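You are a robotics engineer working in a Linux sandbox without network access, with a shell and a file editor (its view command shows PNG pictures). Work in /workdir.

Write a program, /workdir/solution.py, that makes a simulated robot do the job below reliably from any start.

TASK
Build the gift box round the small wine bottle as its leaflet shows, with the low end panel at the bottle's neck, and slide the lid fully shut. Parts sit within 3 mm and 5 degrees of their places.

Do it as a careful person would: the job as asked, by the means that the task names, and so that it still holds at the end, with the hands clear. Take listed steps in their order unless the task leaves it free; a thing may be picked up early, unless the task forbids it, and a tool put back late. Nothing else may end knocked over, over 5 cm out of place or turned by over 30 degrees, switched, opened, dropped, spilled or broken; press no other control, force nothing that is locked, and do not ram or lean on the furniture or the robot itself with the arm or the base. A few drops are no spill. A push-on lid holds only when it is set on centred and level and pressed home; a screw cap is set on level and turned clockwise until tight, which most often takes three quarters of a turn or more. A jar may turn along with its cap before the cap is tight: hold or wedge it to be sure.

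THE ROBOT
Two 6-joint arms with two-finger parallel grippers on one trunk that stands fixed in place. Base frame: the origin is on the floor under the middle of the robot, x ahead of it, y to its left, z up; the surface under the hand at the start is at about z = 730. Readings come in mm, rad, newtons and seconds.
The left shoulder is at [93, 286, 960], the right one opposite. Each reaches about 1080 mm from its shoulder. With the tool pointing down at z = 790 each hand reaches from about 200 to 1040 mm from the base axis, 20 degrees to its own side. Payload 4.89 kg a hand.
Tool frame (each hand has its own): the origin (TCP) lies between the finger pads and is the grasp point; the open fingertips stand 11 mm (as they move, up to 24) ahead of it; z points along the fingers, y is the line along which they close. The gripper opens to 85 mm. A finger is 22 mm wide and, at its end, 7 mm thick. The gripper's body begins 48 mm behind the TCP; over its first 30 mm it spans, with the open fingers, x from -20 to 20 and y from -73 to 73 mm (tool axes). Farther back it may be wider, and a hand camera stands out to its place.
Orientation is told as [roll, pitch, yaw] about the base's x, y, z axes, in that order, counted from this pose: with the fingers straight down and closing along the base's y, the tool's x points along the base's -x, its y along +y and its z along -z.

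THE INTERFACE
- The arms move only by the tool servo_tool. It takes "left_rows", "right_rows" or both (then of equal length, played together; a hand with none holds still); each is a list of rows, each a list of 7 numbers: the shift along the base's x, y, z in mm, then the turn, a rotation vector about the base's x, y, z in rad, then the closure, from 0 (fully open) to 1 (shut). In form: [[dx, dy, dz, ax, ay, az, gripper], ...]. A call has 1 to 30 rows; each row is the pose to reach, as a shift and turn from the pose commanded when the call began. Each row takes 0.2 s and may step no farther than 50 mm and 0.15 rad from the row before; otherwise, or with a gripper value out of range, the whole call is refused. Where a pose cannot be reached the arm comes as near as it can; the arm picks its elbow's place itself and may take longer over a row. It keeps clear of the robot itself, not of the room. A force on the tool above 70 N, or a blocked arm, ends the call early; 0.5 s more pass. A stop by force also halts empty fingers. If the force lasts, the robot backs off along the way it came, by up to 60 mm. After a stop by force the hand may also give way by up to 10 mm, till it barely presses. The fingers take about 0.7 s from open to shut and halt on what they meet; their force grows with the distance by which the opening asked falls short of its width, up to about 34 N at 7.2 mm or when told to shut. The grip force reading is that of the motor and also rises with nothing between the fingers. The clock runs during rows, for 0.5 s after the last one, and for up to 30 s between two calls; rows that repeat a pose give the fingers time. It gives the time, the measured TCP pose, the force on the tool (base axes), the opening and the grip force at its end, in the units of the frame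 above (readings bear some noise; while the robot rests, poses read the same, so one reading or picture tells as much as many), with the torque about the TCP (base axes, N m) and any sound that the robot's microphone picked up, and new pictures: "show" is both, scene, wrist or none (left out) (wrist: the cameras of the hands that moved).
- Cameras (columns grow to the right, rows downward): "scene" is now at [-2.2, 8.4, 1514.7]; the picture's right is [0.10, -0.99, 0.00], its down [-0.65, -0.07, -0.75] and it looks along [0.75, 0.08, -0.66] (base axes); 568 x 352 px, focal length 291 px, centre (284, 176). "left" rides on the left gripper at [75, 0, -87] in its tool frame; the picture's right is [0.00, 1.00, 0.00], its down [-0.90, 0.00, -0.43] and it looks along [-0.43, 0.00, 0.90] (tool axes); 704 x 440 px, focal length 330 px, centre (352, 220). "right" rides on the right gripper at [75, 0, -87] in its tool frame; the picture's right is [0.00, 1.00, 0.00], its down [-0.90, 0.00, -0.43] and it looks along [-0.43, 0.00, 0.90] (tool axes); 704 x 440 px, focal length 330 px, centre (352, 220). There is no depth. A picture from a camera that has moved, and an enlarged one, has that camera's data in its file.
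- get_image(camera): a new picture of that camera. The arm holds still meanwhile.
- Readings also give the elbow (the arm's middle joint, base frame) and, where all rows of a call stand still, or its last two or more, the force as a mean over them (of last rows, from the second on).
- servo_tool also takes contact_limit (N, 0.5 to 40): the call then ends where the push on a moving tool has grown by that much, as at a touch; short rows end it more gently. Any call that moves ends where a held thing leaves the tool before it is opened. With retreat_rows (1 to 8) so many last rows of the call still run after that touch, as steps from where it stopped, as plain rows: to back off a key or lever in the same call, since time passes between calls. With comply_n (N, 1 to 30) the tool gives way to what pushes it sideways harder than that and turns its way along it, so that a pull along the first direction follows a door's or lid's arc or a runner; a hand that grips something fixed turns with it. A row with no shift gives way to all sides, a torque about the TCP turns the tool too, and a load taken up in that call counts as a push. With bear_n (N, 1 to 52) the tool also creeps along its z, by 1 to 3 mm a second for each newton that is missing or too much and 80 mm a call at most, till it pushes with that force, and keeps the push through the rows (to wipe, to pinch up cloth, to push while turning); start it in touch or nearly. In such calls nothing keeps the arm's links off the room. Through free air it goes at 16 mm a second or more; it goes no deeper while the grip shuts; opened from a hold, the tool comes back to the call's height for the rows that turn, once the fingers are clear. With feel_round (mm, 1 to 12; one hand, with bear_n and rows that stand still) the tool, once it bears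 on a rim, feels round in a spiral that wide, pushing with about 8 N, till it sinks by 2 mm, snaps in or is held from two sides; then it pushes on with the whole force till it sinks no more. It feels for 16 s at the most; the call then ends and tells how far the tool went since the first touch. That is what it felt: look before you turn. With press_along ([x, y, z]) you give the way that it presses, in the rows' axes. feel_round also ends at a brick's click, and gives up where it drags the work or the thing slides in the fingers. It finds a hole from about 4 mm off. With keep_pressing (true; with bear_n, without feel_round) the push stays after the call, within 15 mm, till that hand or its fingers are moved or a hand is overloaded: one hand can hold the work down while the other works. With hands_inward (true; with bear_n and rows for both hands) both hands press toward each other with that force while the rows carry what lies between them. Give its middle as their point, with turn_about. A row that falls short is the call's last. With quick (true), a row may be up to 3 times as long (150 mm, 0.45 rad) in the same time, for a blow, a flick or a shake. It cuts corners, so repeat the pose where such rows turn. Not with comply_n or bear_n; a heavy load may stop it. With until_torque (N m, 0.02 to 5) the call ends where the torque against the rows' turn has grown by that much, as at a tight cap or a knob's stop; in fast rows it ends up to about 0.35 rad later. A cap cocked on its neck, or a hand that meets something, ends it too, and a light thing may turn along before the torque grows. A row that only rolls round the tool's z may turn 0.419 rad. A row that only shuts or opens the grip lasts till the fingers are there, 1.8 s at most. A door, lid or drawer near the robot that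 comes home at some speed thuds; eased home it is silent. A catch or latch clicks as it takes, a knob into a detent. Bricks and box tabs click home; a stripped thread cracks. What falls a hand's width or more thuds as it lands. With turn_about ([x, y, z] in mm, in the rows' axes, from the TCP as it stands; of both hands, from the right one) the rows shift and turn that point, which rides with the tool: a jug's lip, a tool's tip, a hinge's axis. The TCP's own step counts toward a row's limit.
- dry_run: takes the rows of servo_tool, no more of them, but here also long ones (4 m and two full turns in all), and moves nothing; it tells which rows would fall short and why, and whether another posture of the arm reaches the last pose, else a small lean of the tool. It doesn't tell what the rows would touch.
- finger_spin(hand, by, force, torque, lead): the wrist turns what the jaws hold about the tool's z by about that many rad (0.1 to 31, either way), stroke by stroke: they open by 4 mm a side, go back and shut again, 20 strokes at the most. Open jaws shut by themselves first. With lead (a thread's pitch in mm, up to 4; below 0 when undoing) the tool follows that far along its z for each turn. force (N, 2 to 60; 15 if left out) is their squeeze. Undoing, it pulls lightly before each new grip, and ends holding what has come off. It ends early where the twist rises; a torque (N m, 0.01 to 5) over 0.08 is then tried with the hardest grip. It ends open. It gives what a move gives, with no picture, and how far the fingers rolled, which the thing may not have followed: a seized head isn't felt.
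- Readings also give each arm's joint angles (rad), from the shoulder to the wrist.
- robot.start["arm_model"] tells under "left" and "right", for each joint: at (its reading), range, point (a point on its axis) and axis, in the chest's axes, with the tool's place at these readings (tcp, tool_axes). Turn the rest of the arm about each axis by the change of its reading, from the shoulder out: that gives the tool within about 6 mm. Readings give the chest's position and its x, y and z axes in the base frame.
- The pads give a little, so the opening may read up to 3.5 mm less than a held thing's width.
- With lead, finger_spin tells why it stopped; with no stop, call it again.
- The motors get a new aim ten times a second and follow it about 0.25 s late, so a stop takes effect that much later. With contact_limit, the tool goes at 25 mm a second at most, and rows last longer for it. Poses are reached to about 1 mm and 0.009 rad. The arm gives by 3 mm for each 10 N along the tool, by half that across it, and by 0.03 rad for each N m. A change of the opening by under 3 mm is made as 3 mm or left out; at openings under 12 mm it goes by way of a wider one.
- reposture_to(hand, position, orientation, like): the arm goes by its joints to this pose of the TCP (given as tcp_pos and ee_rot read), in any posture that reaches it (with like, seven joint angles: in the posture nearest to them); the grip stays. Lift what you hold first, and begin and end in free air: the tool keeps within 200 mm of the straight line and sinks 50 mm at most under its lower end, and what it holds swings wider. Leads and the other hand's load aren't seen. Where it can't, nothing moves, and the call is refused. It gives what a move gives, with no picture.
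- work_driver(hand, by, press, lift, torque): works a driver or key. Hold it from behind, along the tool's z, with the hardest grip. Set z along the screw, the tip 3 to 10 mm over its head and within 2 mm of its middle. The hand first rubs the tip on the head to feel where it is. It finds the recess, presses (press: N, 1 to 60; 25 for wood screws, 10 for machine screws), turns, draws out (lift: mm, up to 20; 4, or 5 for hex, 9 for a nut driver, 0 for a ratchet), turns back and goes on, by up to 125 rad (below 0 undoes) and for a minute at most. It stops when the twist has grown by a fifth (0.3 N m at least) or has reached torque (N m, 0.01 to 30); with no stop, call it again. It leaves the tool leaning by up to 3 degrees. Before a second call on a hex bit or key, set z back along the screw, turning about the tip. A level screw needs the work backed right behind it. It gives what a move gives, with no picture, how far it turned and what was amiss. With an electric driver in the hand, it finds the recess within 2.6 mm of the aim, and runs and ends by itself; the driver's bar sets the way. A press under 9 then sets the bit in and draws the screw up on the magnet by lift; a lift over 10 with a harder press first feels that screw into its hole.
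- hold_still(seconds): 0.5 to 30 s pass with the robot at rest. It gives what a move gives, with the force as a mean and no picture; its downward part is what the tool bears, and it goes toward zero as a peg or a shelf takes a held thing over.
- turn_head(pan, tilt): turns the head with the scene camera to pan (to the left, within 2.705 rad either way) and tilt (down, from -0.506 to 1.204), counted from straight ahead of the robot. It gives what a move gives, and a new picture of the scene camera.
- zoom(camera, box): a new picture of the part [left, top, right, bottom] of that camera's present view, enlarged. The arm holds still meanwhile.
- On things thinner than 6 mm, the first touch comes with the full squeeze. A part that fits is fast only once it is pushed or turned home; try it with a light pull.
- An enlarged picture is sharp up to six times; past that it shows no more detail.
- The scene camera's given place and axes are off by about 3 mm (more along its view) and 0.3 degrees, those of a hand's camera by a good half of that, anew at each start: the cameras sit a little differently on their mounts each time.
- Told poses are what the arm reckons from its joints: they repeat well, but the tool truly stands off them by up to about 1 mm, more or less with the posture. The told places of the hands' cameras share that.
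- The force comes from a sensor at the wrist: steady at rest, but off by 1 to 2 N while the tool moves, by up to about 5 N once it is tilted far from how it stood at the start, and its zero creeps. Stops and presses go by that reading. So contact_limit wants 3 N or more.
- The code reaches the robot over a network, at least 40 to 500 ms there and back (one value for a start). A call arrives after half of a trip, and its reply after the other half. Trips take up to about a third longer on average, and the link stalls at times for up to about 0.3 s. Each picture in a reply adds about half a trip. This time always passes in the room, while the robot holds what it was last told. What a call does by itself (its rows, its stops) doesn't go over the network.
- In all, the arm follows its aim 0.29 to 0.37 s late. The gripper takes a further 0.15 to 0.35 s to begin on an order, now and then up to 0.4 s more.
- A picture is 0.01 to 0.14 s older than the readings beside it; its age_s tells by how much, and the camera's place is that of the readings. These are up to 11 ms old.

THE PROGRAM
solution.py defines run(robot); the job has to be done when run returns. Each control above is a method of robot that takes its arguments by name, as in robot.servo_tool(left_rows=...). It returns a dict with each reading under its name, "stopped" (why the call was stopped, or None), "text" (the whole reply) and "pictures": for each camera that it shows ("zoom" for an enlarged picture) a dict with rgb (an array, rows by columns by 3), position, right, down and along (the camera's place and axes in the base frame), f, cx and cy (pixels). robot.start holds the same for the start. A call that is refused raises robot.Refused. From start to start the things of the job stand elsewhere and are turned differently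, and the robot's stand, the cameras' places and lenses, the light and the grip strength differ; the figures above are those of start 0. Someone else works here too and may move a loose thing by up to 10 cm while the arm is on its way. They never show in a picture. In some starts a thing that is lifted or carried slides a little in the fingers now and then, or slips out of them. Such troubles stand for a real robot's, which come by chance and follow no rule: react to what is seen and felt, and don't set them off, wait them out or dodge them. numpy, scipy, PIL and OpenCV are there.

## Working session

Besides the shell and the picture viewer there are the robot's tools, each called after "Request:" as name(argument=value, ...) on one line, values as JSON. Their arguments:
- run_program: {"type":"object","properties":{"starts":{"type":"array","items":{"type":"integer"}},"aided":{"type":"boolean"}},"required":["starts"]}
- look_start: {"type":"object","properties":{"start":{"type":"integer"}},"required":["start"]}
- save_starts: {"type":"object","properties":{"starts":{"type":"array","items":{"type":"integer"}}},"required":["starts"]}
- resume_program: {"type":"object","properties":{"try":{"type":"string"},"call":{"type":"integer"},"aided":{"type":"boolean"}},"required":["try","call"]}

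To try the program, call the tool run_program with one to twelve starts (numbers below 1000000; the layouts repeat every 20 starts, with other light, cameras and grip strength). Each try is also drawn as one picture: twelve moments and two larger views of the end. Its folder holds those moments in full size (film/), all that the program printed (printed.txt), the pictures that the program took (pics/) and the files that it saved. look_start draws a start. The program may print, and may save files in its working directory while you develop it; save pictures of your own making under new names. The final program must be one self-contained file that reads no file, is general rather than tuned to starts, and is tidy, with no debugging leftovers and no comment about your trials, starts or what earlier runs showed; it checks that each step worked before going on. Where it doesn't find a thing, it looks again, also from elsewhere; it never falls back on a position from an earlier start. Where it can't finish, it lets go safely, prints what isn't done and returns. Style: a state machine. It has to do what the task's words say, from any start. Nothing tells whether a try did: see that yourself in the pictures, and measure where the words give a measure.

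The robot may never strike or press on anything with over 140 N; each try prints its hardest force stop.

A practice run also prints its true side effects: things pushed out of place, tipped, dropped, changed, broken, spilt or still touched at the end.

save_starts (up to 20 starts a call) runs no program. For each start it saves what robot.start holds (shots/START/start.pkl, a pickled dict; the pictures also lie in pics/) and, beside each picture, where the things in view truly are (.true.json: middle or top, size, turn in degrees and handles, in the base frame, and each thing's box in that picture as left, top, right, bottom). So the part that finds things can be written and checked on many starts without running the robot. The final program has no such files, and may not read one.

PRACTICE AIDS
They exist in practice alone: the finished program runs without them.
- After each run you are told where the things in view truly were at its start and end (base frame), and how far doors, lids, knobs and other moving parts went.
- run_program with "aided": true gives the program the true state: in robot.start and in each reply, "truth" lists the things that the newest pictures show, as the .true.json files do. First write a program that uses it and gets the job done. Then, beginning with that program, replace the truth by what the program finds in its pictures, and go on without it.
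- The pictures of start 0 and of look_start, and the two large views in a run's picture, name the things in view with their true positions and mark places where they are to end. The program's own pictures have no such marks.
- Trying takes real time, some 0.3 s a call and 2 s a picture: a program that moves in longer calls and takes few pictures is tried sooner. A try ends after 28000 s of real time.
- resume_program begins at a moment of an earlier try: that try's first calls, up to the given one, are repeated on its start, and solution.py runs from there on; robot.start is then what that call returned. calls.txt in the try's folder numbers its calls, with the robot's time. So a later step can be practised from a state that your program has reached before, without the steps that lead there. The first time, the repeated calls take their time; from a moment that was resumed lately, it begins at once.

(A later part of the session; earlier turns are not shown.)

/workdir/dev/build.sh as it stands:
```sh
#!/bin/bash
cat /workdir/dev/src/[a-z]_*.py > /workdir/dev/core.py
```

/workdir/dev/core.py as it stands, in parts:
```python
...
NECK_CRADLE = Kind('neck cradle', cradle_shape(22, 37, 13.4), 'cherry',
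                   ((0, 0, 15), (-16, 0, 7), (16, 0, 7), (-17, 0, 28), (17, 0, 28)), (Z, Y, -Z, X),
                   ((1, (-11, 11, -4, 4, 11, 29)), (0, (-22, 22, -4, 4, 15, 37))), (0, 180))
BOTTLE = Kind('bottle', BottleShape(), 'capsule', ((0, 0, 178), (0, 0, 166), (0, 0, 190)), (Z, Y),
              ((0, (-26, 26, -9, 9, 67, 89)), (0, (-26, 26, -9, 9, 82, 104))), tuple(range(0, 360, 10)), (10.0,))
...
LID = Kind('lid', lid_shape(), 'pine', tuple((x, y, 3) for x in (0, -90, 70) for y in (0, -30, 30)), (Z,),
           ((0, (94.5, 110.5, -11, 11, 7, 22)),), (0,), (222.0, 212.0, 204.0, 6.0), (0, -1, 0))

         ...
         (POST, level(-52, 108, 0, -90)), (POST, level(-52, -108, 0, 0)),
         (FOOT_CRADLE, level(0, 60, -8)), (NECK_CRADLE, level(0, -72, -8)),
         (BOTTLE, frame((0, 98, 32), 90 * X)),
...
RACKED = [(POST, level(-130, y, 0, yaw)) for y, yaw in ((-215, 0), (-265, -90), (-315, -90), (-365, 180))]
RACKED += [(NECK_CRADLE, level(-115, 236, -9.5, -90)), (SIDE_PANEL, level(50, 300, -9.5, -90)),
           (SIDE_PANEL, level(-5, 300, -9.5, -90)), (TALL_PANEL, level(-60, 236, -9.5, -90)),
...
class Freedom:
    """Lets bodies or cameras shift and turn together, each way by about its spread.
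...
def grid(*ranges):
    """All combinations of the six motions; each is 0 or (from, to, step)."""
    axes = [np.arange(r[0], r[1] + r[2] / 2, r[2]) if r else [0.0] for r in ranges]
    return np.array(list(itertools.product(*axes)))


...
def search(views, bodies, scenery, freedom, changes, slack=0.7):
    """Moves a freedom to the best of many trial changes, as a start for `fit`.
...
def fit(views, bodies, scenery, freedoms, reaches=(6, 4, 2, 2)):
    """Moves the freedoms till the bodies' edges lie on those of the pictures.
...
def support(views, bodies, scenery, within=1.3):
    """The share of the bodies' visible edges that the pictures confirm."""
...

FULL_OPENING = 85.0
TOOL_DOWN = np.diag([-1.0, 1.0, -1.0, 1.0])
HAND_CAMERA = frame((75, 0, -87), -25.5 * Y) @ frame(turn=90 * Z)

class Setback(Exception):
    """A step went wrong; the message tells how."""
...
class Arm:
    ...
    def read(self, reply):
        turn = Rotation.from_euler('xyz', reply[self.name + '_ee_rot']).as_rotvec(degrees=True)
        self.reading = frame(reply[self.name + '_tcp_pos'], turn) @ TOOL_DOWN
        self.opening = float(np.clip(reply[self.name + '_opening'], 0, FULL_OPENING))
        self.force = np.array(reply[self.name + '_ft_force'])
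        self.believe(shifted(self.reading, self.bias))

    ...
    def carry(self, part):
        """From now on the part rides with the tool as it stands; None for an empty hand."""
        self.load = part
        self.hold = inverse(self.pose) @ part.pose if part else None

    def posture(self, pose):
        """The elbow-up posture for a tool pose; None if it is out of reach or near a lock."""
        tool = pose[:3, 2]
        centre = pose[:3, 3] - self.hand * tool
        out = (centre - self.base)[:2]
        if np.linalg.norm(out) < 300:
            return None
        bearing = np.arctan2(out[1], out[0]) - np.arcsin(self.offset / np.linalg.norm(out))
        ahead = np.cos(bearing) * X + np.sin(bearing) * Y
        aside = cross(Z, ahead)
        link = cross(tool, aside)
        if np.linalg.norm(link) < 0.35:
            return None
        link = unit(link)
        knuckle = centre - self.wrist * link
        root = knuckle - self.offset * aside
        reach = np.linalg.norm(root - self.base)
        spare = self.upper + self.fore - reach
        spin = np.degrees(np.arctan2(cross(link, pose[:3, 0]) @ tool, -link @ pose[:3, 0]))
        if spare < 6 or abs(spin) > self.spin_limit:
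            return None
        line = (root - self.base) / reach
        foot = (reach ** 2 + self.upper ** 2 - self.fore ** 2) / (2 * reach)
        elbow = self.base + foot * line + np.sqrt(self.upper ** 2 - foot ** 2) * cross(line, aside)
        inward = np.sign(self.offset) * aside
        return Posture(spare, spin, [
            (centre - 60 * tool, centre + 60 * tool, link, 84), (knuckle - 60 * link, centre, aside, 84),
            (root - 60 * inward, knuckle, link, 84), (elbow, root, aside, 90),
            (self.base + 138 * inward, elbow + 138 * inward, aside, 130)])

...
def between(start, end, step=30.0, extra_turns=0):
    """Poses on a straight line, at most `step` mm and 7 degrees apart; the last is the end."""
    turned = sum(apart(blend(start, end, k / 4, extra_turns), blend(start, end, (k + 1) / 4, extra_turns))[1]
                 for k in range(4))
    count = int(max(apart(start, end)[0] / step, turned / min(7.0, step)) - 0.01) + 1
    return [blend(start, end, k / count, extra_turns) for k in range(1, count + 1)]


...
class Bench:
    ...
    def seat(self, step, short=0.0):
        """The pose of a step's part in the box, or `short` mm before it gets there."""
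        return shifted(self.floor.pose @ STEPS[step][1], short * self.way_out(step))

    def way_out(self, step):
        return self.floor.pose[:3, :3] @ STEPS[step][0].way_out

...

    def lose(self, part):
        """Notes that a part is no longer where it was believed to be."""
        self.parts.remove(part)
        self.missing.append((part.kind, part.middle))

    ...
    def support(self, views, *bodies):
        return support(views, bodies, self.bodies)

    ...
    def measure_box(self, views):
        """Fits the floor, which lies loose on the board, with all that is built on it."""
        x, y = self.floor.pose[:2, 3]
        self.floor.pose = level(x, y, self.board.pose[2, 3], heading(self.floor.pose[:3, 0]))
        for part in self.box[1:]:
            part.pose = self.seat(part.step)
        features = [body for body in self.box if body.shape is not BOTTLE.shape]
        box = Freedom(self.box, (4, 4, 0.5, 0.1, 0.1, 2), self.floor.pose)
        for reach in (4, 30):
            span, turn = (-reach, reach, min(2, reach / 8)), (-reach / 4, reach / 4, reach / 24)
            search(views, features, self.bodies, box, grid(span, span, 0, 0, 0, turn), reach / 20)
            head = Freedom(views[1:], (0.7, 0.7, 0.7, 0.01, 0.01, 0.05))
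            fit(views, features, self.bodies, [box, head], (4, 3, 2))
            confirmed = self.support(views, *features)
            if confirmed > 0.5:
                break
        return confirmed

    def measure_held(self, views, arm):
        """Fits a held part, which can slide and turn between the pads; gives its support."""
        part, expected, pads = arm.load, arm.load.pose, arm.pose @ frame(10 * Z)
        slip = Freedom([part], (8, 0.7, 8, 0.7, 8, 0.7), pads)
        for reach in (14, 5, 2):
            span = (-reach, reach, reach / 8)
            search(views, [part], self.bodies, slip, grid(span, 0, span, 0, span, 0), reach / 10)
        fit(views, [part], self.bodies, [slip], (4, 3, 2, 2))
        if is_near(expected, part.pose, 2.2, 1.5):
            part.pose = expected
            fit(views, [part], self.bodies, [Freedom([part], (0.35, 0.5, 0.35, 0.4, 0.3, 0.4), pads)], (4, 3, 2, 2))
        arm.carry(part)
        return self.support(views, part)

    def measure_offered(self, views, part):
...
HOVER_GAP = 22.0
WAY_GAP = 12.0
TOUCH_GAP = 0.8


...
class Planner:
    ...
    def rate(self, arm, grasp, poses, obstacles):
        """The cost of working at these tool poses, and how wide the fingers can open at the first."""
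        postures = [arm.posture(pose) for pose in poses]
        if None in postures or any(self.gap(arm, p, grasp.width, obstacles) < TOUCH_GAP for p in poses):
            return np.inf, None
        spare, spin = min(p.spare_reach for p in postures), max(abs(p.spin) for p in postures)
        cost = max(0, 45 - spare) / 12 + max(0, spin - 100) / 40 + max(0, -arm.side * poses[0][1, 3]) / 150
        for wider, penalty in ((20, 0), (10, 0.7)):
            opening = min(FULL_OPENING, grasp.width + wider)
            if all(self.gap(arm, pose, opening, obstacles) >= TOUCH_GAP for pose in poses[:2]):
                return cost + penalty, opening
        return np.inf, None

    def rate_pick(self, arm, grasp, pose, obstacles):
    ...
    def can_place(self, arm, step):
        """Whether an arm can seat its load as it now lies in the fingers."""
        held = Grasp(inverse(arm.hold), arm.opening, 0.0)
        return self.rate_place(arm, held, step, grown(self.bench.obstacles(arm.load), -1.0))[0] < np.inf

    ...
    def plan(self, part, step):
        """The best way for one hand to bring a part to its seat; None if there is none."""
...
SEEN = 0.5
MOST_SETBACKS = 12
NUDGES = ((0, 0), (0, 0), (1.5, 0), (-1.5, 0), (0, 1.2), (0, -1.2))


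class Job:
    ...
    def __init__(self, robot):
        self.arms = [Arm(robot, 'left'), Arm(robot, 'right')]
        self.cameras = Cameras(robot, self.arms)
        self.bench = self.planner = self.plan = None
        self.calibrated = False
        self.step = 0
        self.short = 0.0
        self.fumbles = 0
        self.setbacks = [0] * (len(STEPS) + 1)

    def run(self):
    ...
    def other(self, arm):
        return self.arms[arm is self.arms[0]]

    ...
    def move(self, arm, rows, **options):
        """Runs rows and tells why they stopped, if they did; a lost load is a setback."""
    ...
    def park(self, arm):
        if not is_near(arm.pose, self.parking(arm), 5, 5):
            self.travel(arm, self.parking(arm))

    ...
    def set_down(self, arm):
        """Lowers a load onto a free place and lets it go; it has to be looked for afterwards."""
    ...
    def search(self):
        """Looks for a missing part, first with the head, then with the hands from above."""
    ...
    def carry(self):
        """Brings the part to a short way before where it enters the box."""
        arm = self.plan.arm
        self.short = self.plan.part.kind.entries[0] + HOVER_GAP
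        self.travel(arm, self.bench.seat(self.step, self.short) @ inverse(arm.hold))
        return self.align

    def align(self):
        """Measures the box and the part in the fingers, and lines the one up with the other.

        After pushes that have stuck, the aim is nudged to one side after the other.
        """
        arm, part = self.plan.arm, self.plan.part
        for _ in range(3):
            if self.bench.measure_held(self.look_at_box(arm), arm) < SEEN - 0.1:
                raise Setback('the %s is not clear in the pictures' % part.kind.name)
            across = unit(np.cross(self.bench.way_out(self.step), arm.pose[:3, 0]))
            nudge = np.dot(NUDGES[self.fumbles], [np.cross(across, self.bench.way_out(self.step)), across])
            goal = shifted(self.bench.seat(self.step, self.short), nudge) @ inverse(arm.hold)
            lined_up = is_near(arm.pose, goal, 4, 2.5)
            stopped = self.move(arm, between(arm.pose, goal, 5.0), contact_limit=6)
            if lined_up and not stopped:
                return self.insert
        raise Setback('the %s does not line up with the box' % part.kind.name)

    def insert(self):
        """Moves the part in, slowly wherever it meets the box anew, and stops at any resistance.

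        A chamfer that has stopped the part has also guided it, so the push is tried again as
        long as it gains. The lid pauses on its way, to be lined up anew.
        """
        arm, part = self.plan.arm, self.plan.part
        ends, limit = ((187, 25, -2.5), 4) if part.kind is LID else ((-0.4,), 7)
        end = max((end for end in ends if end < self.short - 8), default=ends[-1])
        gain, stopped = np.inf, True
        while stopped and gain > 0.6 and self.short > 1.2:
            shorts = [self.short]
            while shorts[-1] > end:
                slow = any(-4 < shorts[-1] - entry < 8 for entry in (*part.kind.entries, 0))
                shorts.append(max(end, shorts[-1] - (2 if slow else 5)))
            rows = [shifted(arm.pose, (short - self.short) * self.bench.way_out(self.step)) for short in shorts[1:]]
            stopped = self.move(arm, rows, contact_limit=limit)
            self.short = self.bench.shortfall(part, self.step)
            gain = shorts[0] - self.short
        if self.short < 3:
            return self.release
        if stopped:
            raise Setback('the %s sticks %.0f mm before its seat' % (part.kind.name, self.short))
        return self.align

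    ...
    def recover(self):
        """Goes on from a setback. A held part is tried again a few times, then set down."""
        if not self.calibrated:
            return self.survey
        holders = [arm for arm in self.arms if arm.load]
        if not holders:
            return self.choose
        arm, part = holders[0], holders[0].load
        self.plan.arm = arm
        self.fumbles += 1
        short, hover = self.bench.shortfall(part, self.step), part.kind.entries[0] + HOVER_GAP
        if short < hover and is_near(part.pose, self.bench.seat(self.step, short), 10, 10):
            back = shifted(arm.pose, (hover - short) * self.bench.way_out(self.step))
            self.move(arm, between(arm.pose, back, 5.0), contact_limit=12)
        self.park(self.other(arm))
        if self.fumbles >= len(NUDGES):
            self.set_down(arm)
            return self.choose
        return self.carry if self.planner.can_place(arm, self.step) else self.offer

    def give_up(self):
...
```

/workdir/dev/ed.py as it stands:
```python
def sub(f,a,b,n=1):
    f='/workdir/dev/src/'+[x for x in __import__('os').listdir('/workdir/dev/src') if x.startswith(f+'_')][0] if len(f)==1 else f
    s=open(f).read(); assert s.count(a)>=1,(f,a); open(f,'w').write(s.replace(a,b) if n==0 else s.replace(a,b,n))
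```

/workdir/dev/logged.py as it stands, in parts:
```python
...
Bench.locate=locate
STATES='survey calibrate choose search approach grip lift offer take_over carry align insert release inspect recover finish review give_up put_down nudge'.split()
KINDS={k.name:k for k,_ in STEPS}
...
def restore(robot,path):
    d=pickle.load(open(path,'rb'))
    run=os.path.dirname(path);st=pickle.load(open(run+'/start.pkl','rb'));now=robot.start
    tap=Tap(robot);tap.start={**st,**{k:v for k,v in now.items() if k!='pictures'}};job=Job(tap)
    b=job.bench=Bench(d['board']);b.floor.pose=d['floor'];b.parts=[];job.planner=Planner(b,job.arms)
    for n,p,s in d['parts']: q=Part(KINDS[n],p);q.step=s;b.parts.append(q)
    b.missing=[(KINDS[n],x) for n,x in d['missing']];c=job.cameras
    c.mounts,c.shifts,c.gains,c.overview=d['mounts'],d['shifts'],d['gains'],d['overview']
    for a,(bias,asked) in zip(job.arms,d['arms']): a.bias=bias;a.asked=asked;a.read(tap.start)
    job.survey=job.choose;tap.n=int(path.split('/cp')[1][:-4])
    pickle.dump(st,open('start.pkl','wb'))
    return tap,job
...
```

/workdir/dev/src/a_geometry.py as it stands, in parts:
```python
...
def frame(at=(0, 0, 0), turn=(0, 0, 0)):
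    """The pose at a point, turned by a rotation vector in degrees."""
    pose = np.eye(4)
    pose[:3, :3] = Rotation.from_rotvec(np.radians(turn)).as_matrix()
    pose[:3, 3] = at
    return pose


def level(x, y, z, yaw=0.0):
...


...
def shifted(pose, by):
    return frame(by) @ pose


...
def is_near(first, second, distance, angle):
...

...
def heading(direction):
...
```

```bash
cd /workdir/runs/016_start5; sed -n '/choose step 3/,$p' log.txt | grep -v -E '^(lift|carry|release|insert|grip|approach|align|inspect) ' | cut -c1-150
```

```text
choose step 3 call 86 t 185 real 116
   plan foot cradle left cost 2.4 [ 0.  13.2 19. ] [ 0. -1.  0.] w 70.0 85.0 False
   19 loose d [ 0.1  0.6 -0.3] [-0.1 -0.1  0. ] sup [0.94, 0.92] 0.93 at [493.5 432.4 733.9] 0.1s
     f [489.  434.4 745.9] [ 0.3 -0.1  0. ] [-2.  3.  0.]
   opening 69.9
     f [488.5 434.1 775.7] [ 0.6  0.  -0.8] [ 3.  7. -2.]
offer step 4 call 93 t 208 real 128
   20 held d [-0.6  0.3  0.1] [-0.1 -0.   0. ] sup [0.99, 0.89] 0.94 at [552.8   0.3 865.8] 0.1s
   21 offered d [-0.   0.4 -1.3] [-0.1  0.5  0.3] sup [0.97, 0.89] 0.93 at [552.8   0.7 864.5] 0.1s
     f [574.6 -13.3 878.3] [-0.6 -1.3  3.8] [-24.  -7. -10.]
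   opening 8.0
take_over step 4 call 102 t 233 real 148
   21 box d [-0.6 -0.3  0.3] [ 0.1 -0.1 -0. ] sup [0.76, 0.91] 0.87 at [683.5  18.8 749.5] 0.1s
   22 held d [-0.2 -0.7 -0.3] [ 0.  -0.4  0.1] sup [0.96, 0.98] 0.97 at [683.9  78.3 792.2] 0.1s
     f [701.7  80.3 813.7] [0.6 0.3 0.5] [-6.  8. -4.]
     f [702.4  80.1 784.7] [0.9 0.  3.5] [-5. 18. -2.]
   short -0.4
   22 box d [0.3 0.4 0.1] [-0.  0. -0.] sup [0.84, 0.9] 0.88 at [683.7  19.2 749.6] 0.2s
   23 seated d [-0.4 -0.1  0.4] [0.3 0.5 0.3] sup [0.8, 0.93] 0.85 at [683.2  79.2 762.6] 0.1s
choose step 4 call 114 t 255 real 168
   plan neck cradle left cost 1.2 [ 0.   0.  35.8] [ 0. -0. -1.] w 44.0 64.0 True
   24 loose d [ 0.5  0.1 -0.4] [ 0.  -0.1  0.2] sup [0.88, 0.83] 0.85 at [569.3 255.1 764.9] 0.1s
     f [570.7 256.1 781.4] [ 0.2 -0.3  0.2] [3. 2. 0.]
   opening 44.1
     f [570.4 256.3 811.7] [ 0.1  0.  -1.2] [-1.  1. -3.]
   24 box d [-0.   0.1  0.2] [-0.1  0.1  0. ] sup [0.73, 0.88] 0.86 at [683.7  19.3 749.8] 0.1s
   25 held d [-0.4  0.8  2.2] [-0.1 -0.1 -0.3] sup [0.85, 0.25] 0.86 at [683.1 -51.7 799.6] 0.1s
     f [686.  -52.8 811.7] [-0.1 -0.2  0.2] [ 1. -3. -1.]
     f [686.1 -52.8 782.5] [-0.5  0.6  4.5] [8. 4. 1.]
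   short -0.4
   25 box d [ 0.2 -0.1 -0.2] [0. 0. 0.] sup [0.84, 0.8] 0.86 at [683.9  19.2 749.6] 0.1s
   26 seated d [ 0.3 -0.2  0.3] [ 0.1  0.1 -0.4] sup [0.9, 0.88] 0.89 at [684.3 -53.1 767.4] 0.1s
choose step 5 call 130 t 295 real 195
   plan bottle right cost 0.6 [ 0.  11.5 78. ] [ 0. -1.  0.] w 52.0 72.0 True
   27 loose d [ 1.3 -0.2 -0.2] [-1.4 -0.  -0.7] sup [0.93, 0.42] 0.63 at [ 680.9 -550.   756. ] 0.1s
     f [ 682.9 -529.3  766.9] [0.1 0.1 0.4] [-1.  1.  1.]
   opening 50.9
     f [ 682.6 -529.5  796.2] [ 0.5  0.3 -3.8] [-5.  7. -3.]
   27 box d [ 0.5 -0.3 -0.2] [0. 0. 0.] sup [1.0, 0.84] 0.88 at [684.4  18.9 749.4] 0.2s
   28 held d [ 0.6 -0.2 -1.9] [-0.2 -0.  -0. ] sup [0.96, 0.78] 0.83 at [684.9  18.8 818.6] 0.1s
     f [685.8  39.1 833.5] [ 0.7  0.5 -3.3] [-10.  10.  -1.]
     f [685.1  38.9 801.9] [ 0.6  0.  -0.9] [-23.   6.   2.]
   short -0.4
   28 box d [0.1 0.5 0.3] [ 0.  0. -0.] sup [0.81, 0.86] 0.85 at [684.4  19.4 749.7] 0.2s
   29 seated d [ 0.  -0.2 -0.8] [-0.8 -0.   0.3] sup [0.85, 0.96] 0.91 at [684.5  19.1 787.9] 0.1s
choose step 6 call 146 t 336 real 222
   plan side panel left cost 0.3 [-0.  5. 82.] [ 0.  0. -1.] w 16.0 36.0 True
   30 loose d [ 1.3 -0.1 -0. ] [-0.2  0.  -0. ] sup [0.98, 0.94] 0.96 at [740.1 318.9 784.7] 0.1s
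     f [741.4 319.7 828.1] [ 0.1 -0.1  0.1] [0. 3. 2.]
   opening 16.0
     f [741.1 319.4 867.7] [ 0.3 -0.3 -1.3] [ 1.  4. -1.]
   30 box d [-0.4 -0.2  0.2] [-0.  -0.1  0. ] sup [0.83, 0.93] 0.89 at [684.   19.2 749.9] 0.2s
   31 held d [ 0.9 -0.7  0.3] [-0.1 -0.8 -0. ] sup [0.97, 0.9] 0.91 at [732.7  18.6 892.7] 0.2s
     f [731.4  20.5 936.2] [ 0.6 -0.4 -1. ] [ 7.  9. -2.]
     f [731.7  20.7 838. ] [ 2.7 -0.1  0.2] [  7. -16. -10.]
   short -0.4
   31 box d [ 0.  -0.1 -0.2] [-0.   0.1 -0. ] sup [0.85, 0.92] 0.89 at [684.   19.1 749.8] 0.2s
   32 seated d [-0.4 -0.2 -0. ] [-0.   0.2 -0.1] sup [0.97, 0.86] 0.9 at [730.7  19.1 794.6] 0.1s
choose step 7 call 163 t 380 real 256
   plan side panel left cost 0.0 [-0.  5. 82.] [ 0.  0. -1.] w 16.0 36.0 True
   33 loose d [ 0.9 -0.1  0.2] [-0.   0.2 -0. ] sup [1.0, 0.89] 0.94 at [684.7 319.  784.9] 0.1s
     f [686.5 320.  827.6] [ 0.2 -0.1  0. ] [3. 3. 3.]
   opening 16.0
     f [686.3 319.9 867.5] [ 0.1 -0.5 -1.1] [ 7.  1. -2.]
   33 box d [ 0.  -0.4 -0.3] [ 0.  -0.2 -0. ] sup [0.55, 0.9] 0.86 at [684.1  18.7 749.5] 0.2s
   34 held d [-0.6 -0.3  0.8] [-0.   0.3 -0.1] sup [0.99, 0.95] 0.96 at [636.7  19.2 893.7] 0.2s
     f [639.   19.5 934.6] [ 0.6 -0.1 -0.4] [1. 9. 0.]
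     f [638.3  19.3 837.1] [ 0.1 -0.2  2.9] [ 7. 10.  3.]
   short -0.4
   34 box d [-0.3  0.5  0.2] [-0.   0.2  0. ] sup [0.95, 0.93] 0.93 at [683.8  19.2 749.7] 0.2s
   35 seated d [ 0.4 -0.4  0.6] [-0.  -0.2  0. ] sup [0.95, 0.97] 0.96 at [637.2  18.7 795.3] 0.1s
choose step 8 call 178 t 418 real 285
   plan tall end panel left cost 0.7 [-23.5   0.   82. ] [ 0.  0. -1.] w 8.0 28.0 True
   36 loose d [-0.5 -0.   0.2] [ 0.   0.2 -0. ] sup [0.98, 1.0] 0.99 at [623.3 255.  785. ] 0.1s
     f [625.3 279.5 828. ] [ 0.1 -0.2  0.1] [2. 2. 0.]
   opening 8.0
     f [625.1 279.7 868.1] [-0.1 -0.1 -0.8] [ 0. -1. -1.]
   36 box d [ 0.2 -0.6 -0.7] [ 0.   0.2 -0.1] sup [0.95, 0.93] 0.91 at [684.   18.6 748.9] 0.3s
   37 held d [ 0.9 -0.6  0.3] [-0.1 -0.2 -0.1] sup [0.94, 0.9] 0.92 at [684.2 126.6 892.7] 0.1s
     f [662.2 128.2 934.7] [ 0.1 -0.3 -0.4] [ 3.  1. -1.]
     f [661.8 128.  836.9] [ 0.5 -0.3  1.7] [3. 1. 1.]
   short -0.4
   37 box d [-0.1  0.4  0.6] [ 0. -0. -0.] sup [0.98, 0.96] 0.9 at [683.8  19.  749.5] 0.3s
   38 seated d [0.2 0.3 0.1] [ 0.1 -0.4  0.5] sup [1.0, 1.0] 1.0 at [684.2 127.3 794.7] 0.1s
choose step 9 call 193 t 450 real 309
   plan low end panel left cost 0.6 [-0.   0.  69.9] [ 0.  0. -1.] w 6.0 26.0 True
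   39 loose d [-0.6 -0.1 -0. ] [-0.   0.3 -0.1] sup [1.0, 0.96] 0.97 at [623.2 382.9 778.7] 0.1s
     f [625.1 384.3 815.5] [-0.1 -0.2  0.2] [ 2. -2.  2.]
   opening 6.1
     f [625.1 384.3 855.6] [ 0.2 -0.3 -0.8] [ 2.  3. -1.]
   39 box d [ 0.2  0.2 -0.1] [ 0.1 -0.1  0.1] sup [0.95, 0.96] 0.89 at [684.   19.2 749.4] 0.3s
   40 held d [ 0.9 -0.4  0.5] [ 0.2 -0.2 -0. ] sup [0.98, 0.88] 0.94 at [685.3 -89.6 886.8] 0.1s
     f [685.  -87.5 923.4] [ 0.2  0.2 -0.3] [-4.  3. -1.]
     f [685.4 -87.6 824.9] [ 0.2 -0.7  0.1] [ 2.  3. -1.]
   short -0.4
   40 box d [0.1 0.6 0.2] [-0.1  0.   0. ] sup [0.96, 0.98] 0.89 at [684.1  19.8 749.6] 0.3s
   41 seated d [ 0.1 -0.1 -0.4] [0.1 0.1 0.1] sup [0.97, 0.87] 0.93 at [684.5 -88.3 788.1] 0.1s
choose step 10 call 208 t 485 real 337
   plan lid right cost 0.0 [102.5   0.   29.5] [ 0. -0. -1.] w 16.0 36.0 True
   42 loose d [ 0.2 -0.2 -0.3] [-0.2 -0.4 -0.1] sup [0.79, 0.95] 0.89 at [ 663.9 -267.2  769. ] 0.1s
     f [ 664.8 -369.9  787.4] [0.8 0.6 0.6] [-10.  12.   0.]
   opening 16.0
     f [ 664.4 -370.   817.4] [1.  1.2 0.2] [-23.  14.  -2.]
   42 box d [-0.  -0.4 -0.6] [-0.  -0.1  0.1] sup [0.0, 0.94] 0.87 at [684.1  19.4 749. ] 0.2s
   43 held d [-0.3 -0.2 -0.3] [-0.  -0.1  0. ] sup [0.92, 0.93] 0.93 at [ 684.5 -231.   832.5] 0.2s
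     f [ 687.4 -333.3  849.7] [ 0.7  0.7 -0.4] [-16.  10.  -1.]
   ! 220 stopped in row 13 (right hand): the force on the tool changed by as much as was asked; the commanded pose now lies on th []
     f [ 686.8 -303.1  849.7] [0.6 0.5 0.2] [-15.   7.  -1.]
   ! 222 stopped in row 3 (right hand): the force on the tool changed by as much as was asked; the commanded pose now lies on the []
     f [ 687.  -302.2  849.5] [0.6 0.5 0.1] [-13.   9.   2.]
   ! 224 stopped in row 3 (right hand): the force on the tool changed by as much as was asked; the commanded pose now lies on the []
     f [ 687.  -301.1  849.6] [ 0.9  0.3 -0.3] [-10.  14.   1.]
   ! 226 stopped in row 4 (right hand): the force on the tool changed by as much as was asked; the commanded pose now lies on the []
     f [ 687.  -299.5  849.8] [1.1 0.4 0. ] [-13.  15.   0.]
   ! 228 stopped in row 3 (right hand): the force on the tool changed by as much as was asked; the commanded pose now lies on the []
     f [ 687.1 -298.   849.8] [ 1.2  0.9 -0.4] [-20.  17.   0.]
   ! 230 stopped in row 3 (right hand): the force on the tool changed by as much as was asked; the commanded pose now lies on the []
     f [ 687.3 -296.9  849.6] [1.  0.5 0.2] [-13.  13.   1.]
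   ! 232 stopped in row 4 (right hand): the force on the tool changed by as much as was asked; the commanded pose now lies on the []
     f [ 687.4 -295.4  849.7] [ 1.   0.6 -0.3] [-15.  15.   0.]
     f [ 687.2 -276.1  850.2] [ 0.9  0.7 -0.1] [-7.  9.  0.]
   short 187.0
   43 box d [0.6 3.1 0.1] [-0.  -0.   0.1] sup [0.05, 0.72] 0.64 at [684.6  22.5 749.1] 0.2s
   44 held d [0.1 0.1 0.1] [ 0.1  0.1 -0. ] sup [0.93, 0.91] 0.92 at [ 685.4 -174.1  832.1] 0.1s
     f [ 687.3 -271.9  850.8] [ 1.  -0.2  1. ] [16. 18.  0.]
     f [ 686.5 -126.4  850.3] [1.  0.5 0.7] [-10.  15.  -1.]
     f [ 686.4 -110.3  850.2] [ 1.6 -0.5  2.3] [-8. 25.  1.]
   short 25.0
   44 box d [-0.6  5.9  0.2] [-0.   0.2 -0. ] sup [0.96, 1.0] 0.93 at [684.   28.4 749.2] 0.2s
   45 held d [ 0.1 -0.2 -0. ] [-0.   0.1 -0.1] sup [0.91, 0.96] 0.94 at [684.4  -8.1 831.5] 0.1s
     f [ 687.  -104.   850.7] [0.7 0.1 1.3] [-8.  8. -1.]
   45 box d [0.3 0.1 0.5] [-0.  -0.3  0. ] sup [1.0, 1.0] 0.94 at [684.3  28.5 749.7] 0.2s
   46 held d [-0.  -0.1  0.1] [0. 0. 0.] sup [0.84, 0.98] 0.91 at [685.4  -2.1 832. ] 0.1s
     f [ 686.  -104.9  850.6] [ 1.1  0.3 -0.7] [-5. 17. -1.]
     f [686.1 -77.3 850.5] [1.3 0.3 0. ] [-8. 21.  0.]
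   short -2.5
   46 box d [-0.1  0.2 -0.4] [-0.   0.2 -0. ] sup [1.0, 1.0] 0.9 at [684.2  28.7 749.3] 0.3s
   47 seated d [-0.1  1.5 -0.8] [-0.5  0.1 -0.1] sup [0.9, 0.97] 0.93 at [684.5  24.2 831.4] 0.1s
choose step 11 call 250 t 561 real 423
finish step 12 call 250 t 561 real 423
```

View /workdir/runs/016_start5/film.png

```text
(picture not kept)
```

```bash
cd /workdir/dev; python - <<'E'
from ed import sub
sub('b',", -9.5, -90)",", -9, -90)",0)
sub('b',"level(0, 60, -8)), (NECK_CRADLE, level(0, -72, -8))","level(0, 60, -7.7)), (NECK_CRADLE, level(0, -72, -7.7))")
sub('e','''        x, y = self.floor.pose[:2, 3]
        self.floor.pose = level(x, y, self.board.pose[2, 3], heading(self.floor.pose[:3, 0]))
        for part in self.box[1:]:
            part.pose = self.seat(part.step)
        features = [body for body in self.box if body.shape is not BOTTLE.shape]
        box = Freedom(self.box, (4, 4, 0.5, 0.1, 0.1, 2), self.floor.pose)
        for reach in (4, 30):
            span, turn = (-reach, reach, min(2, reach / 8)), (-reach / 4, reach / 4, reach / 24)
            search(views, features, self.bodies, box, grid(span, span, 0, 0, 0, turn), reach / 20)
            head = Freedom(views[1:], (0.7, 0.7, 0.7, 0.01, 0.01, 0.05))
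            fit(views, features, self.bodies, [box, head], (4, 3, 2))
            confirmed = self.support(views, *features)
            if confirmed > 0.5:
                break
        return confirmed
''','''        self.place_box(*self.floor.pose[:2, 3], heading(self.floor.pose[:3, 0]))
        features = [body for body in self.box if body.shape is not BOTTLE.shape]
        box = Freedom(self.box, (4, 4, 0.5, 0.1, 0.1, 2), self.floor.pose)
        for reach, step in ((24, 2), (4, 0.5)):
            span, turn = (-reach, reach, step), (-reach / 4, reach / 4, step / 2)
            search(views, features, self.bodies, box, grid(span, span, 0, 0, 0, turn), step / 2)
        head = Freedom(views[1:], (0.7, 0.7, 0.7, 0.01, 0.01, 0.05))
        fit(views, features, self.bodies, [box, head], (4, 3, 2))
        return self.support(views, *features)
''')
sub('e','''    def lose(self, part):''','''    def place_box(self, x, y, yaw):
        self.floor.pose = level(x, y, self.board.pose[2, 3], yaw)
        for part in self.box[1:]:
            part.pose = self.seat(part.step)

    def lose(self, part):''')
sub('g','''            if lined_up and not stopped:
                return self.insert
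''','''            if lined_up and not stopped:
                return self.lay_nose if self.short > LID_NOSE_LAID else self.insert
''')
sub('g','''    def insert(self):
        """Moves the part in, slowly wherever it meets the box anew, and stops at any resistance.

        A chamfer that has stopped the part has also guided it, so the push is tried again as
        long as it gains. The lid pauses on its way, to be lined up anew.
        """
        arm, part = self.plan.arm, self.plan.part
        ends, limit = ((187, 25, -2.5), 4) if part.kind is LID else ((-0.4,), 7)
        end = max((end for end in ends if end < self.short - 8), default=ends[-1])
        gain, stopped = np.inf, True
        while stopped and gain > 0.6 and self.short > 1.2:
''','''    def lay_nose(self):
        """Brings the lid in high and lays its nose on the low end panel, level with the rails."""
        arm = self.plan.arm
        raised = shifted(arm.pose, 4.5 * Z)
        over = shifted(raised, (LID_NOSE_LAID - self.short) * self.bench.way_out(self.step))
        if self.move(arm, between(arm.pose, raised) + between(raised, over, 2.0), contact_limit=4):
            raise Setback('the lid does not pass between the posts')
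        self.move(arm, between(over, shifted(over, -6.5 * Z), 2.0), contact_limit=4)
        self.short = LID_NOSE_LAID
        return self.insert

    def insert(self):
        """Moves the part in, slowly wherever it meets the box anew, and stops at any resistance.

        A chamfer that has stopped a part has also guided it, so the push is tried again as long
        as it gains. Not so with the lid, which would shove the box; it pauses to be lined up anew.
        """
        arm, part = self.plan.arm, self.plan.part
        ends, limit, pushes = ((180, 25, -0.8), 4, 1) if part.kind is LID else ((-0.4,), 7, 4)
        end = max((end for end in ends if end < self.short - 8), default=ends[-1])
        self.short = max(self.short, 0)
        for _ in range(pushes):
''')
sub('g','''            gain = shorts[0] - self.short
''','''            if not stopped or self.short < 1.2 or self.short > shorts[0] - 0.6:
                break
''')
sub('g',"MOST_SETBACKS = 12\n","MOST_SETBACKS = 12\nLID_NOSE_LAID = 207.0\n")
sub('b',"(222.0, 212.0, 204.0, 6.0)","(222.0, 204.0, 6.0)")
sub('/workdir/dev/logged.py',"put_down nudge'","lay_nose'")
E
bash build.sh; ls ../runs/016_start5/cp*; cat > ../solution.py <<'E'
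import sys; sys.path.insert(0,'/workdir/dev')
import logged
def run(robot):
    logged.run(robot,lambda job,n:sum(job.setbacks)>3,cp='/workdir/runs/016_start5/cp208.pkl')
E
```

```text
../runs/016_start5/cp114.pkl
../runs/016_start5/cp130.pkl
../runs/016_start5/cp146.pkl
../runs/016_start5/cp163.pkl
../runs/016_start5/cp178.pkl
../runs/016_start5/cp193.pkl
../runs/016_start5/cp208.pkl
../runs/016_start5/cp24.pkl
../runs/016_start5/cp250.pkl
../runs/016_start5/cp39.pkl
../runs/016_start5/cp56.pkl
../runs/016_start5/cp71.pkl
../runs/016_start5/cp86.pkl
```

Request:
resume_program(try="016_start5", call=208)

```text
start 5: the program ran to its end; ended at 546 s after 26 calls; force stops 0; side effects: none; picture: runs/017_start5/film.png
truly, at the start (base frame, mm): grooved walnut corner post middle [555.0, -195.0, 790.0], turned 0.0 degrees; grooved walnut corner post middle [555.0, -245.0, 790.0], turned -90.0 degrees; grooved walnut corner post middle [555.0, -295.0, 790.0], turned -90.0 degrees; grooved walnut corner post middle [555.0, -345.0, 790.0], turned -180.0 degrees; railed side panel middle [686.0, 320.0, 785.0], turned -90.0 degrees; railed side panel middle [741.0, 320.0, 785.0], turned -90.0 degrees; tall end panel middle [625.0, 256.0, 785.0], turned -90.0 degrees; low end panel middle [625.0, 384.0, 779.0], turned -90.0 degrees; bottle neck cradle middle [570.0, 256.0, 766.0], turned -90.0 degrees; bottle foot cradle middle [495.0, 433.0, 734.0], turned 78.0 degrees; small wine bottle middle [682.0, -549.0, 756.0], turned 0.0 degrees; small sliding lid middle [665.0, -266.0, 769.0], turned -90.0 degrees; gift box leaflet middle [939.0, 245.0, 863.0], turned -90.0 degrees; teal kit board middle [670.0, 20.0, 748.0], turned -90.0 degrees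; mortised gift box floor middle [685.0, 20.0, 749.0], turned -90.0 degrees; ice pail leaflet middle [939.0, -205.0, 863.0], turned -90.0 degrees
truly, at the end (base frame, mm): grooved walnut corner post middle [738.0, -88.0, 790.0], turned 90.0 degrees; grooved walnut corner post middle [633.0, 128.0, 790.0], turned -90.0 degrees; grooved walnut corner post middle [634.0, -88.0, 790.0], turned 0.0 degrees; grooved walnut corner post middle [737.0, 128.0, 790.0], turned -180.0 degrees; railed side panel middle [639.0, 20.0, 794.0], turned -90.0 degrees; railed side panel middle [732.0, 21.0, 794.0], turned 90.0 degrees; tall end panel middle [685.0, 128.0, 794.0], turned 0.0 degrees; low end panel middle [685.0, -88.0, 788.0], turned 1.0 degrees; bottle neck cradle middle [685.0, -52.0, 767.0], turned -180.0 degrees; small wine bottle middle [685.0, 23.0, 788.0], turned 0.0 degrees; small sliding lid middle [686.0, -21.0, 831.0], turned -90.0 degrees; ice pail leaflet middle [939.0, -205.0, 863.0], turned -90.0 degrees; mortised gift box floor middle [685.0, 20.0, 749.0], turned -90.0 degrees; teal kit board middle [670.0, 20.0, 748.0], turned -90.0 degrees; gift box leaflet middle [939.0, 245.0, 863.0], turned -90.0 degrees
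Setback: the lid sticks 35 mm before its seat
Setback: the lid is not where it was
Setback: no grasp suits the lid
Setback: no grasp suits the lid
setbacks [0, 0, 0, 0, 0, 0, 0, 0, 0, 0, 0, 4, 0] real 57
```

```bash
cd /workdir/runs/017_start5; cut -c1-170 log.txt; cd ../016_start5; grep -n "bottle" printed.txt
```

```text
survey step 0 call 208 t 0 real 0
approach step 11 call 209 t 492 real 3
   1 loose d [ 0.3 -0.3 -0.4] [-0.2 -0.4 -0.1] sup [0.83, 0.96] 0.91 at [ 664.  -267.2  768.8] 0.1s
grip step 11 call 212 t 496 real 6
     f [ 664.7 -369.1  787.2] [0.2 0.5 1.1] [-7. 10.  1.]
   opening 16.0
lift step 11 call 214 t 503 real 10
     f [ 664.9 -369.5  816.8] [ 1.2  0.3 -0.4] [-11.  15.  -3.]
carry step 11 call 215 t 506 real 12
align step 11 call 216 t 507 real 13
   1 box d [-0.  -0.4 -0.6] [-0.  -0.1  0.1] sup [0.0, 0.94] 0.87 at [684.   19.4 749. ] 0.2s
   2 held d [-0.4 -0.3  0.1] [0.2 0.1 0. ] sup [0.9, 0.92] 0.91 at [ 684.5 -230.2  831.9] 0.1s
     f [ 686.7 -332.2  849.7] [ 0.7  0.9 -0.2] [-17.  11.   1.]
lay_nose step 11 call 219 t 510 real 16
     f [ 686.8 -296.2  854.6] [0.7 0.8 0.4] [-17.   9.   0.]
     f [ 687.  -295.8  848. ] [0.8 0.  2. ] [28.  5.  2.]
insert step 11 call 221 t 517 real 23
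     f [ 686.5 -268.5  848.7] [ 0.5 -0.1  1.2] [23.  2.  2.]
   short 180.0
align step 11 call 222 t 520 real 27
   2 box d [-0.6  0.6  0.2] [0.  0.1 0.2] sup [0.4, 0.98] 0.93 at [683.5  20.  749.2] 0.3s
   3 held d [0.2 0.2 0. ] [ 0.2  0.1 -0. ] sup [0.88, 0.91] 0.9 at [ 684.6 -166.4  831.1] 0.1s
     f [ 686.6 -268.5  850.2] [ 0.9 -1.1  2.1] [41.  3.  0.]
insert step 11 call 225 t 522 real 32
   ! 226 stopped in row 30 (right hand): the force on the tool changed by as much as was asked; the commanded pose now lies on th []
     f [ 686.3 -123.2  851.1] [0.5 0.2 1.5] [ 1.  2. -3.]
  SETBACK the lid sticks 35 mm before its seat
recover step 11 call 227 t 531 real 46
survey step 11 call 227 t 531 real 46
approach step 11 call 227 t 531 real 46
   4 loose d [12.8 11.9  0. ] [-0.1 -0.  -6.4] sup [0.21, 0.3] 0.27 at [697.4  -9.8 896.8] 0.1s
  SETBACK the lid is not where it was
recover step 11 call 230 t 533 real 49
survey step 11 call 230 t 533 real 49
search step 11 call 230 t 533 real 49
   5 locate lid (array([860.4, 116.4, 741.2]), array([ 0., -0.,  1.]), np.float64(18.0)) 0.58 0.5s
   6 locate lid (array([708.9,  79.2, 767.2]), array([-0., -0.,  1.]), np.float64(90.0)) 0.67 0.7s
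choose step 11 call 234 t 546 real 57
  SETBACK no grasp suits the lid
recover step 11 call 234 t 546 real 57
survey step 11 call 234 t 546 real 57
  SETBACK no grasp suits the lid
```

```bash
cd /workdir/dev; python - <<'E'
from ed import sub
sub('d',"        self.force = np.array(reply[self.name + '_ft_force'])\n","        self.wrench = np.array([reply[self.name + '_ft_force'], reply[self.name + '_wrist_torque']])\n")
sub('d','''    def posture(self, pose):''','''    def eased(self, goal, free):
        """The goal to ask for, so that the push which has come on since the wrench `free` dies away."""
        force, torque = self.wrench - free
        pose = frame(turn=np.degrees(TURN_PER_NM * torque)) @ goal
        pose[:3, 3] = goal[:3, 3] + goal[:3, :3] @ (GIVE_PER_N * (force @ goal[:3, :3]))
        return pose

    def posture(self, pose):''')
sub('d',"FULL_OPENING = 85.0\n","FULL_OPENING = 85.0\nGIVE_PER_N, TURN_PER_NM = np.array([0.15, 0.15, 0.3]), 0.03\n")
sub('f','''        if None in postures or any(self.gap(arm, p, grasp.width, obstacles) < TOUCH_GAP for p in poses):
            return np.inf, None
''','''        if None in postures or (shut := min(self.gap(arm, p, grasp.width, obstacles) for p in poses)) < TOUCH_GAP:
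            return np.inf, None
''')
sub('f','''        for wider, penalty in ((20, 0), (10, 0.7)):
            opening = min(FULL_OPENING, grasp.width + wider)
            if all(self.gap(arm, pose, opening, obstacles) >= TOUCH_GAP for pose in poses[:2]):
                return cost + penalty, opening
        return np.inf, None
''','''        options = [(np.inf, None)]
        for wider, penalty in ((20, 0), (10, 0.7)):
            opening = min(FULL_OPENING, grasp.width + wider)
            gap = min(shut, *(self.gap(arm, pose, opening, obstacles) for pose in poses[:2]))
            if gap >= TOUCH_GAP:
                options.append((cost + penalty + 0.7 * max(0, EASY_GAP - gap), opening))
        return min(options)
''')
sub('f',"TOUCH_GAP = 0.8\n","EASY_GAP = 4.0\nTOUCH_GAP = 0.8\n")
sub('g','''        self.fumbles = 0
        self.setbacks''','''        self.fumbles = 0
        self.free_wrench = None
        self.setbacks''')
sub('g','''        arm.carry(part)
        self.fumbles = 0
''','''        arm.carry(part)
        self.fumbles, self.free_wrench = 0, arm.wrench
''')
sub('g','''            lined_up = is_near(arm.pose, goal, 4, 2.5)
''','''            lined_up = is_near(arm.pose, goal, 4, 2.5)
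            if self.short > part.kind.entries[0]:
                self.free_wrench = arm.wrench
            goal = arm.eased(goal, self.free_wrench)
''')
sub('g',"((180, 25, -0.8), 4, 1)","((180, 100, 25, -0.8), 4.5, 1)")
sub('g','''        if short < hover and is_near(part.pose, self.bench.seat(self.step, short), 10, 10):
            back = shifted(arm.pose, (hover - short) * self.bench.way_out(self.step))
            self.move(arm, between(arm.pose, back, 5.0), contact_limit=12)
        self.park(self.other(arm))
        if self.fumbles >= len(NUDGES):
            self.set_down(arm)
            return self.choose
        return self.carry if self.planner.can_place(arm, self.step) else self.offer
''','''        at_box = short < hover + 5 and is_near(part.pose, self.bench.seat(self.step, short), 10, 10)
        again = self.fumbles < len(NUDGES) and self.planner.can_place(arm, self.step)
        if at_box:
            self.short = min(hover, short + HOVER_GAP) if again else hover
            back = shifted(arm.pose, (self.short - short) * self.bench.way_out(self.step))
            self.move(arm, between(arm.pose, back, 5.0), contact_limit=12)
        self.park(self.other(arm))
        if again:
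            return self.align if at_box else self.carry
        if self.fumbles < len(NUDGES):
            return self.offer
        self.set_down(arm)
        return self.choose
''')
sub('/workdir/dev/logged.py',"job.survey=job.choose;","job.survey=job.choose;job.calibrated=True;")
E
bash build.sh; cat > ../solution.py <<'E'
import sys; sys.path.insert(0,'/workdir/dev')
import logged
def run(robot):
    logged.run(robot,lambda job,n:sum(job.setbacks)>3,cp='/workdir/runs/016_start5/cp193.pkl')
E
```

```text
(no output)
```

Request:
resume_program(try="016_start5", call=193)

```text
start 5: the program ran to its end; ended at 552 s after 46 calls; force stops 0; side effects: none; picture: runs/018_start5/film.png
truly, at the start (base frame, mm): grooved walnut corner post middle [555.0, -195.0, 790.0], turned 0.0 degrees; grooved walnut corner post middle [555.0, -245.0, 790.0], turned -90.0 degrees; grooved walnut corner post middle [555.0, -295.0, 790.0], turned -90.0 degrees; grooved walnut corner post middle [555.0, -345.0, 790.0], turned -180.0 degrees; railed side panel middle [686.0, 320.0, 785.0], turned -90.0 degrees; railed side panel middle [741.0, 320.0, 785.0], turned -90.0 degrees; tall end panel middle [625.0, 256.0, 785.0], turned -90.0 degrees; low end panel middle [625.0, 384.0, 779.0], turned -90.0 degrees; bottle neck cradle middle [570.0, 256.0, 766.0], turned -90.0 degrees; bottle foot cradle middle [495.0, 433.0, 734.0], turned 78.0 degrees; small wine bottle middle [682.0, -549.0, 756.0], turned 0.0 degrees; small sliding lid middle [665.0, -266.0, 769.0], turned -90.0 degrees; gift box leaflet middle [939.0, 245.0, 863.0], turned -90.0 degrees; teal kit board middle [670.0, 20.0, 748.0], turned -90.0 degrees; mortised gift box floor middle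 [685.0, 20.0, 749.0], turned -90.0 degrees; ice pail leaflet middle [939.0, -205.0, 863.0], turned -90.0 degrees
truly, at the end (base frame, mm): grooved walnut corner post middle [737.0, -88.0, 790.0], turned 90.0 degrees; grooved walnut corner post middle [633.0, 128.0, 790.0], turned -90.0 degrees; grooved walnut corner post middle [633.0, -88.0, 790.0], turned 0.0 degrees; grooved walnut corner post middle [737.0, 128.0, 790.0], turned -180.0 degrees; railed side panel middle [638.0, 20.0, 794.0], turned -90.0 degrees; railed side panel middle [732.0, 21.0, 794.0], turned 90.0 degrees; tall end panel middle [685.0, 128.0, 794.0], turned 0.0 degrees; low end panel middle [686.0, -88.0, 788.0], turned 0.0 degrees; bottle neck cradle middle [685.0, -52.0, 767.0], turned -180.0 degrees; bottle foot cradle middle [685.0, 80.0, 762.0], turned -180.0 degrees; small wine bottle middle [685.0, 21.0, 788.0], turned 0.0 degrees; small sliding lid middle [685.0, 14.0, 831.0], turned -90.0 degrees
The gift box is built and its lid is shut.
setbacks [0, 0, 0, 0, 0, 0, 0, 0, 0, 0, 0, 0, 0] real 89
```

```bash
cd /workdir/runs/018_start5; grep -v -E '^(lift|carry|release|grip|approach|align|inspect) ' log.txt | cut -c1-150
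```

```text
survey step 0 call 193 t 0 real 0
   1 loose d [-0.3 -0.1 -0.2] [-0.1  0.2 -0. ] sup [1.0, 0.96] 0.97 at [623.5 383.  778.5] 0.1s
     f [624.9 383.3 818.7] [ 0.3 -0.3  0.5] [3. 4. 2.]
   opening 6.1
     f [625.  383.2 858.7] [ 0.4 -0.3 -0.7] [3. 6. 0.]
   1 box d [ 0.1  0.3 -0.1] [ 0.1 -0.1  0.1] sup [0.88, 0.96] 0.89 at [684.   19.3 749.4] 0.4s
   2 held d [-0.2 -0.3  0.2] [ 0.2  0.  -0. ] sup [0.98, 0.91] 0.94 at [683.4 -89.4 886.9] 0.1s
     f [687.2 -88.2 925.8] [-0.2 -0.1 -0.4] [ 1. -3. -1.]
insert step 10 call 203 t 474 real 17
     f [687.  -87.9 827.7] [-0.1  0.1  1.4] [ 3. -1.  3.]
   short -0.4
   2 box d [-0.1 -0.3 -0.1] [-0.1  0.  -0. ] sup [0.96, 0.98] 0.9 at [683.9  19.  749.3] 0.4s
   3 seated d [-0.1 -0.4 -0. ] [-0.1  0.  -0.1] sup [0.89, 0.81] 0.86 at [684.1 -89.4 788.3] 0.1s
choose step 10 call 208 t 485 real 27
   plan lid right cost 0.0 [102.5   0.   29.5] [ 0. -0. -1.] w 16.0 36.0 True
   4 loose d [ 0.2  0.  -0.2] [-0.3 -0.4 -0.2] sup [0.81, 0.95] 0.9 at [ 663.9 -266.9  769. ] 0.1s
     f [ 664.5 -369.7  788.3] [1.  0.5 0.5] [-7. 15.  1.]
   opening 16.0
     f [ 664.6 -370.   817.8] [0.5 0.8 0. ] [-19.   6.   0.]
   4 box d [-0.5  0.  -0.1] [-0.  -0.1  0. ] sup [0.0, 0.91] 0.87 at [683.4  19.1 749.3] 0.3s
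   5 held d [-0.1 -0.3 -0.1] [ 0.1 -0.1 -0.1] sup [0.92, 0.92] 0.92 at [ 684.9 -232.2  831.8] 0.1s
     f [ 686.5 -333.3  851. ] [ 0.9  0.6 -0.3] [-16.  11.  -2.]
lay_nose step 11 call 219 t 510 real 42
     f [ 685.9 -295.4  854.7] [1.1 0.3 0. ] [-10.  12.  -2.]
     f [ 686.1 -295.4  848.5] [0.9 1.1 1.5] [-3.  9.  2.]
insert step 11 call 221 t 518 real 49
     f [ 686.  -268.8  849.1] [0.6 0.4 1.1] [ 4.  0. -2.]
   short 180.0
   5 box d [-0.1  0.6  0.1] [ 0.  -0.   0.1] sup [0.35, 0.97] 0.92 at [683.3  19.7 749.3] 0.3s
   6 held d [0.  0.1 0.3] [0.2 0.1 0.1] sup [0.88, 0.92] 0.91 at [ 683.6 -166.6  831.5] 0.1s
     f [ 685.6 -268.7  850.2] [0.9 0.4 0.1] [-2. 12.  0.]
insert step 11 call 225 t 523 real 58
     f [ 685.7 -188.9  850.5] [0.6 0.6 0.2] [-7.  7.  3.]
   short 99.9
   6 box d [ 0.1 -0.6  0.5] [ 0. -0. -0.] sup [0.75, 1.0] 0.94 at [683.4  19.1 749.8] 0.3s
   7 held d [-0.1  0.2  0.3] [0.3 0.3 0.1] sup [0.84, 0.91] 0.88 at [684.1 -86.6 832.4] 0.1s
     f [ 685.  -188.8  851.5] [ 0.9  0.2 -0.1] [-9. 13. -1.]
insert step 11 call 229 t 530 real 69
     f [ 685.1 -113.8  850.7] [0.8 0.1 0.6] [-8.  8. -2.]
   short 24.9
   7 box d [ 0.4 -0.2 -0.4] [-0.   0.1 -0.1] sup [0.96, 0.97] 0.94 at [683.8  18.9 749.4] 0.3s
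   8 held d [ 0.6 -0.5 -0.5] [-0.2  0.  -0.3] sup [0.84, 0.98] 0.91 at [684.1 -12.1 832.2] 0.1s
     f [ 684.9 -113.8  851.3] [ 1.4  0.4 -0.1] [-14.  18.  -2.]
insert step 11 call 233 t 537 real 78
     f [685.1 -88.3 851.6] [0.8 0.8 0.1] [-20.  11.  -2.]
   short -0.8
   8 box d [0.  0.6 0.2] [ 0.  -0.1  0. ] sup [0.98, 0.95] 0.97 at [683.8  19.5 749.6] 0.4s
   9 seated d [ 0.1 -0.4 -2.4] [-0.9 -0.2  0.2] sup [0.93, 0.9] 0.91 at [684.   13.1 830. ] 0.1s
choose step 11 call 238 t 544 real 87
finish step 12 call 238 t 544 real 87
```

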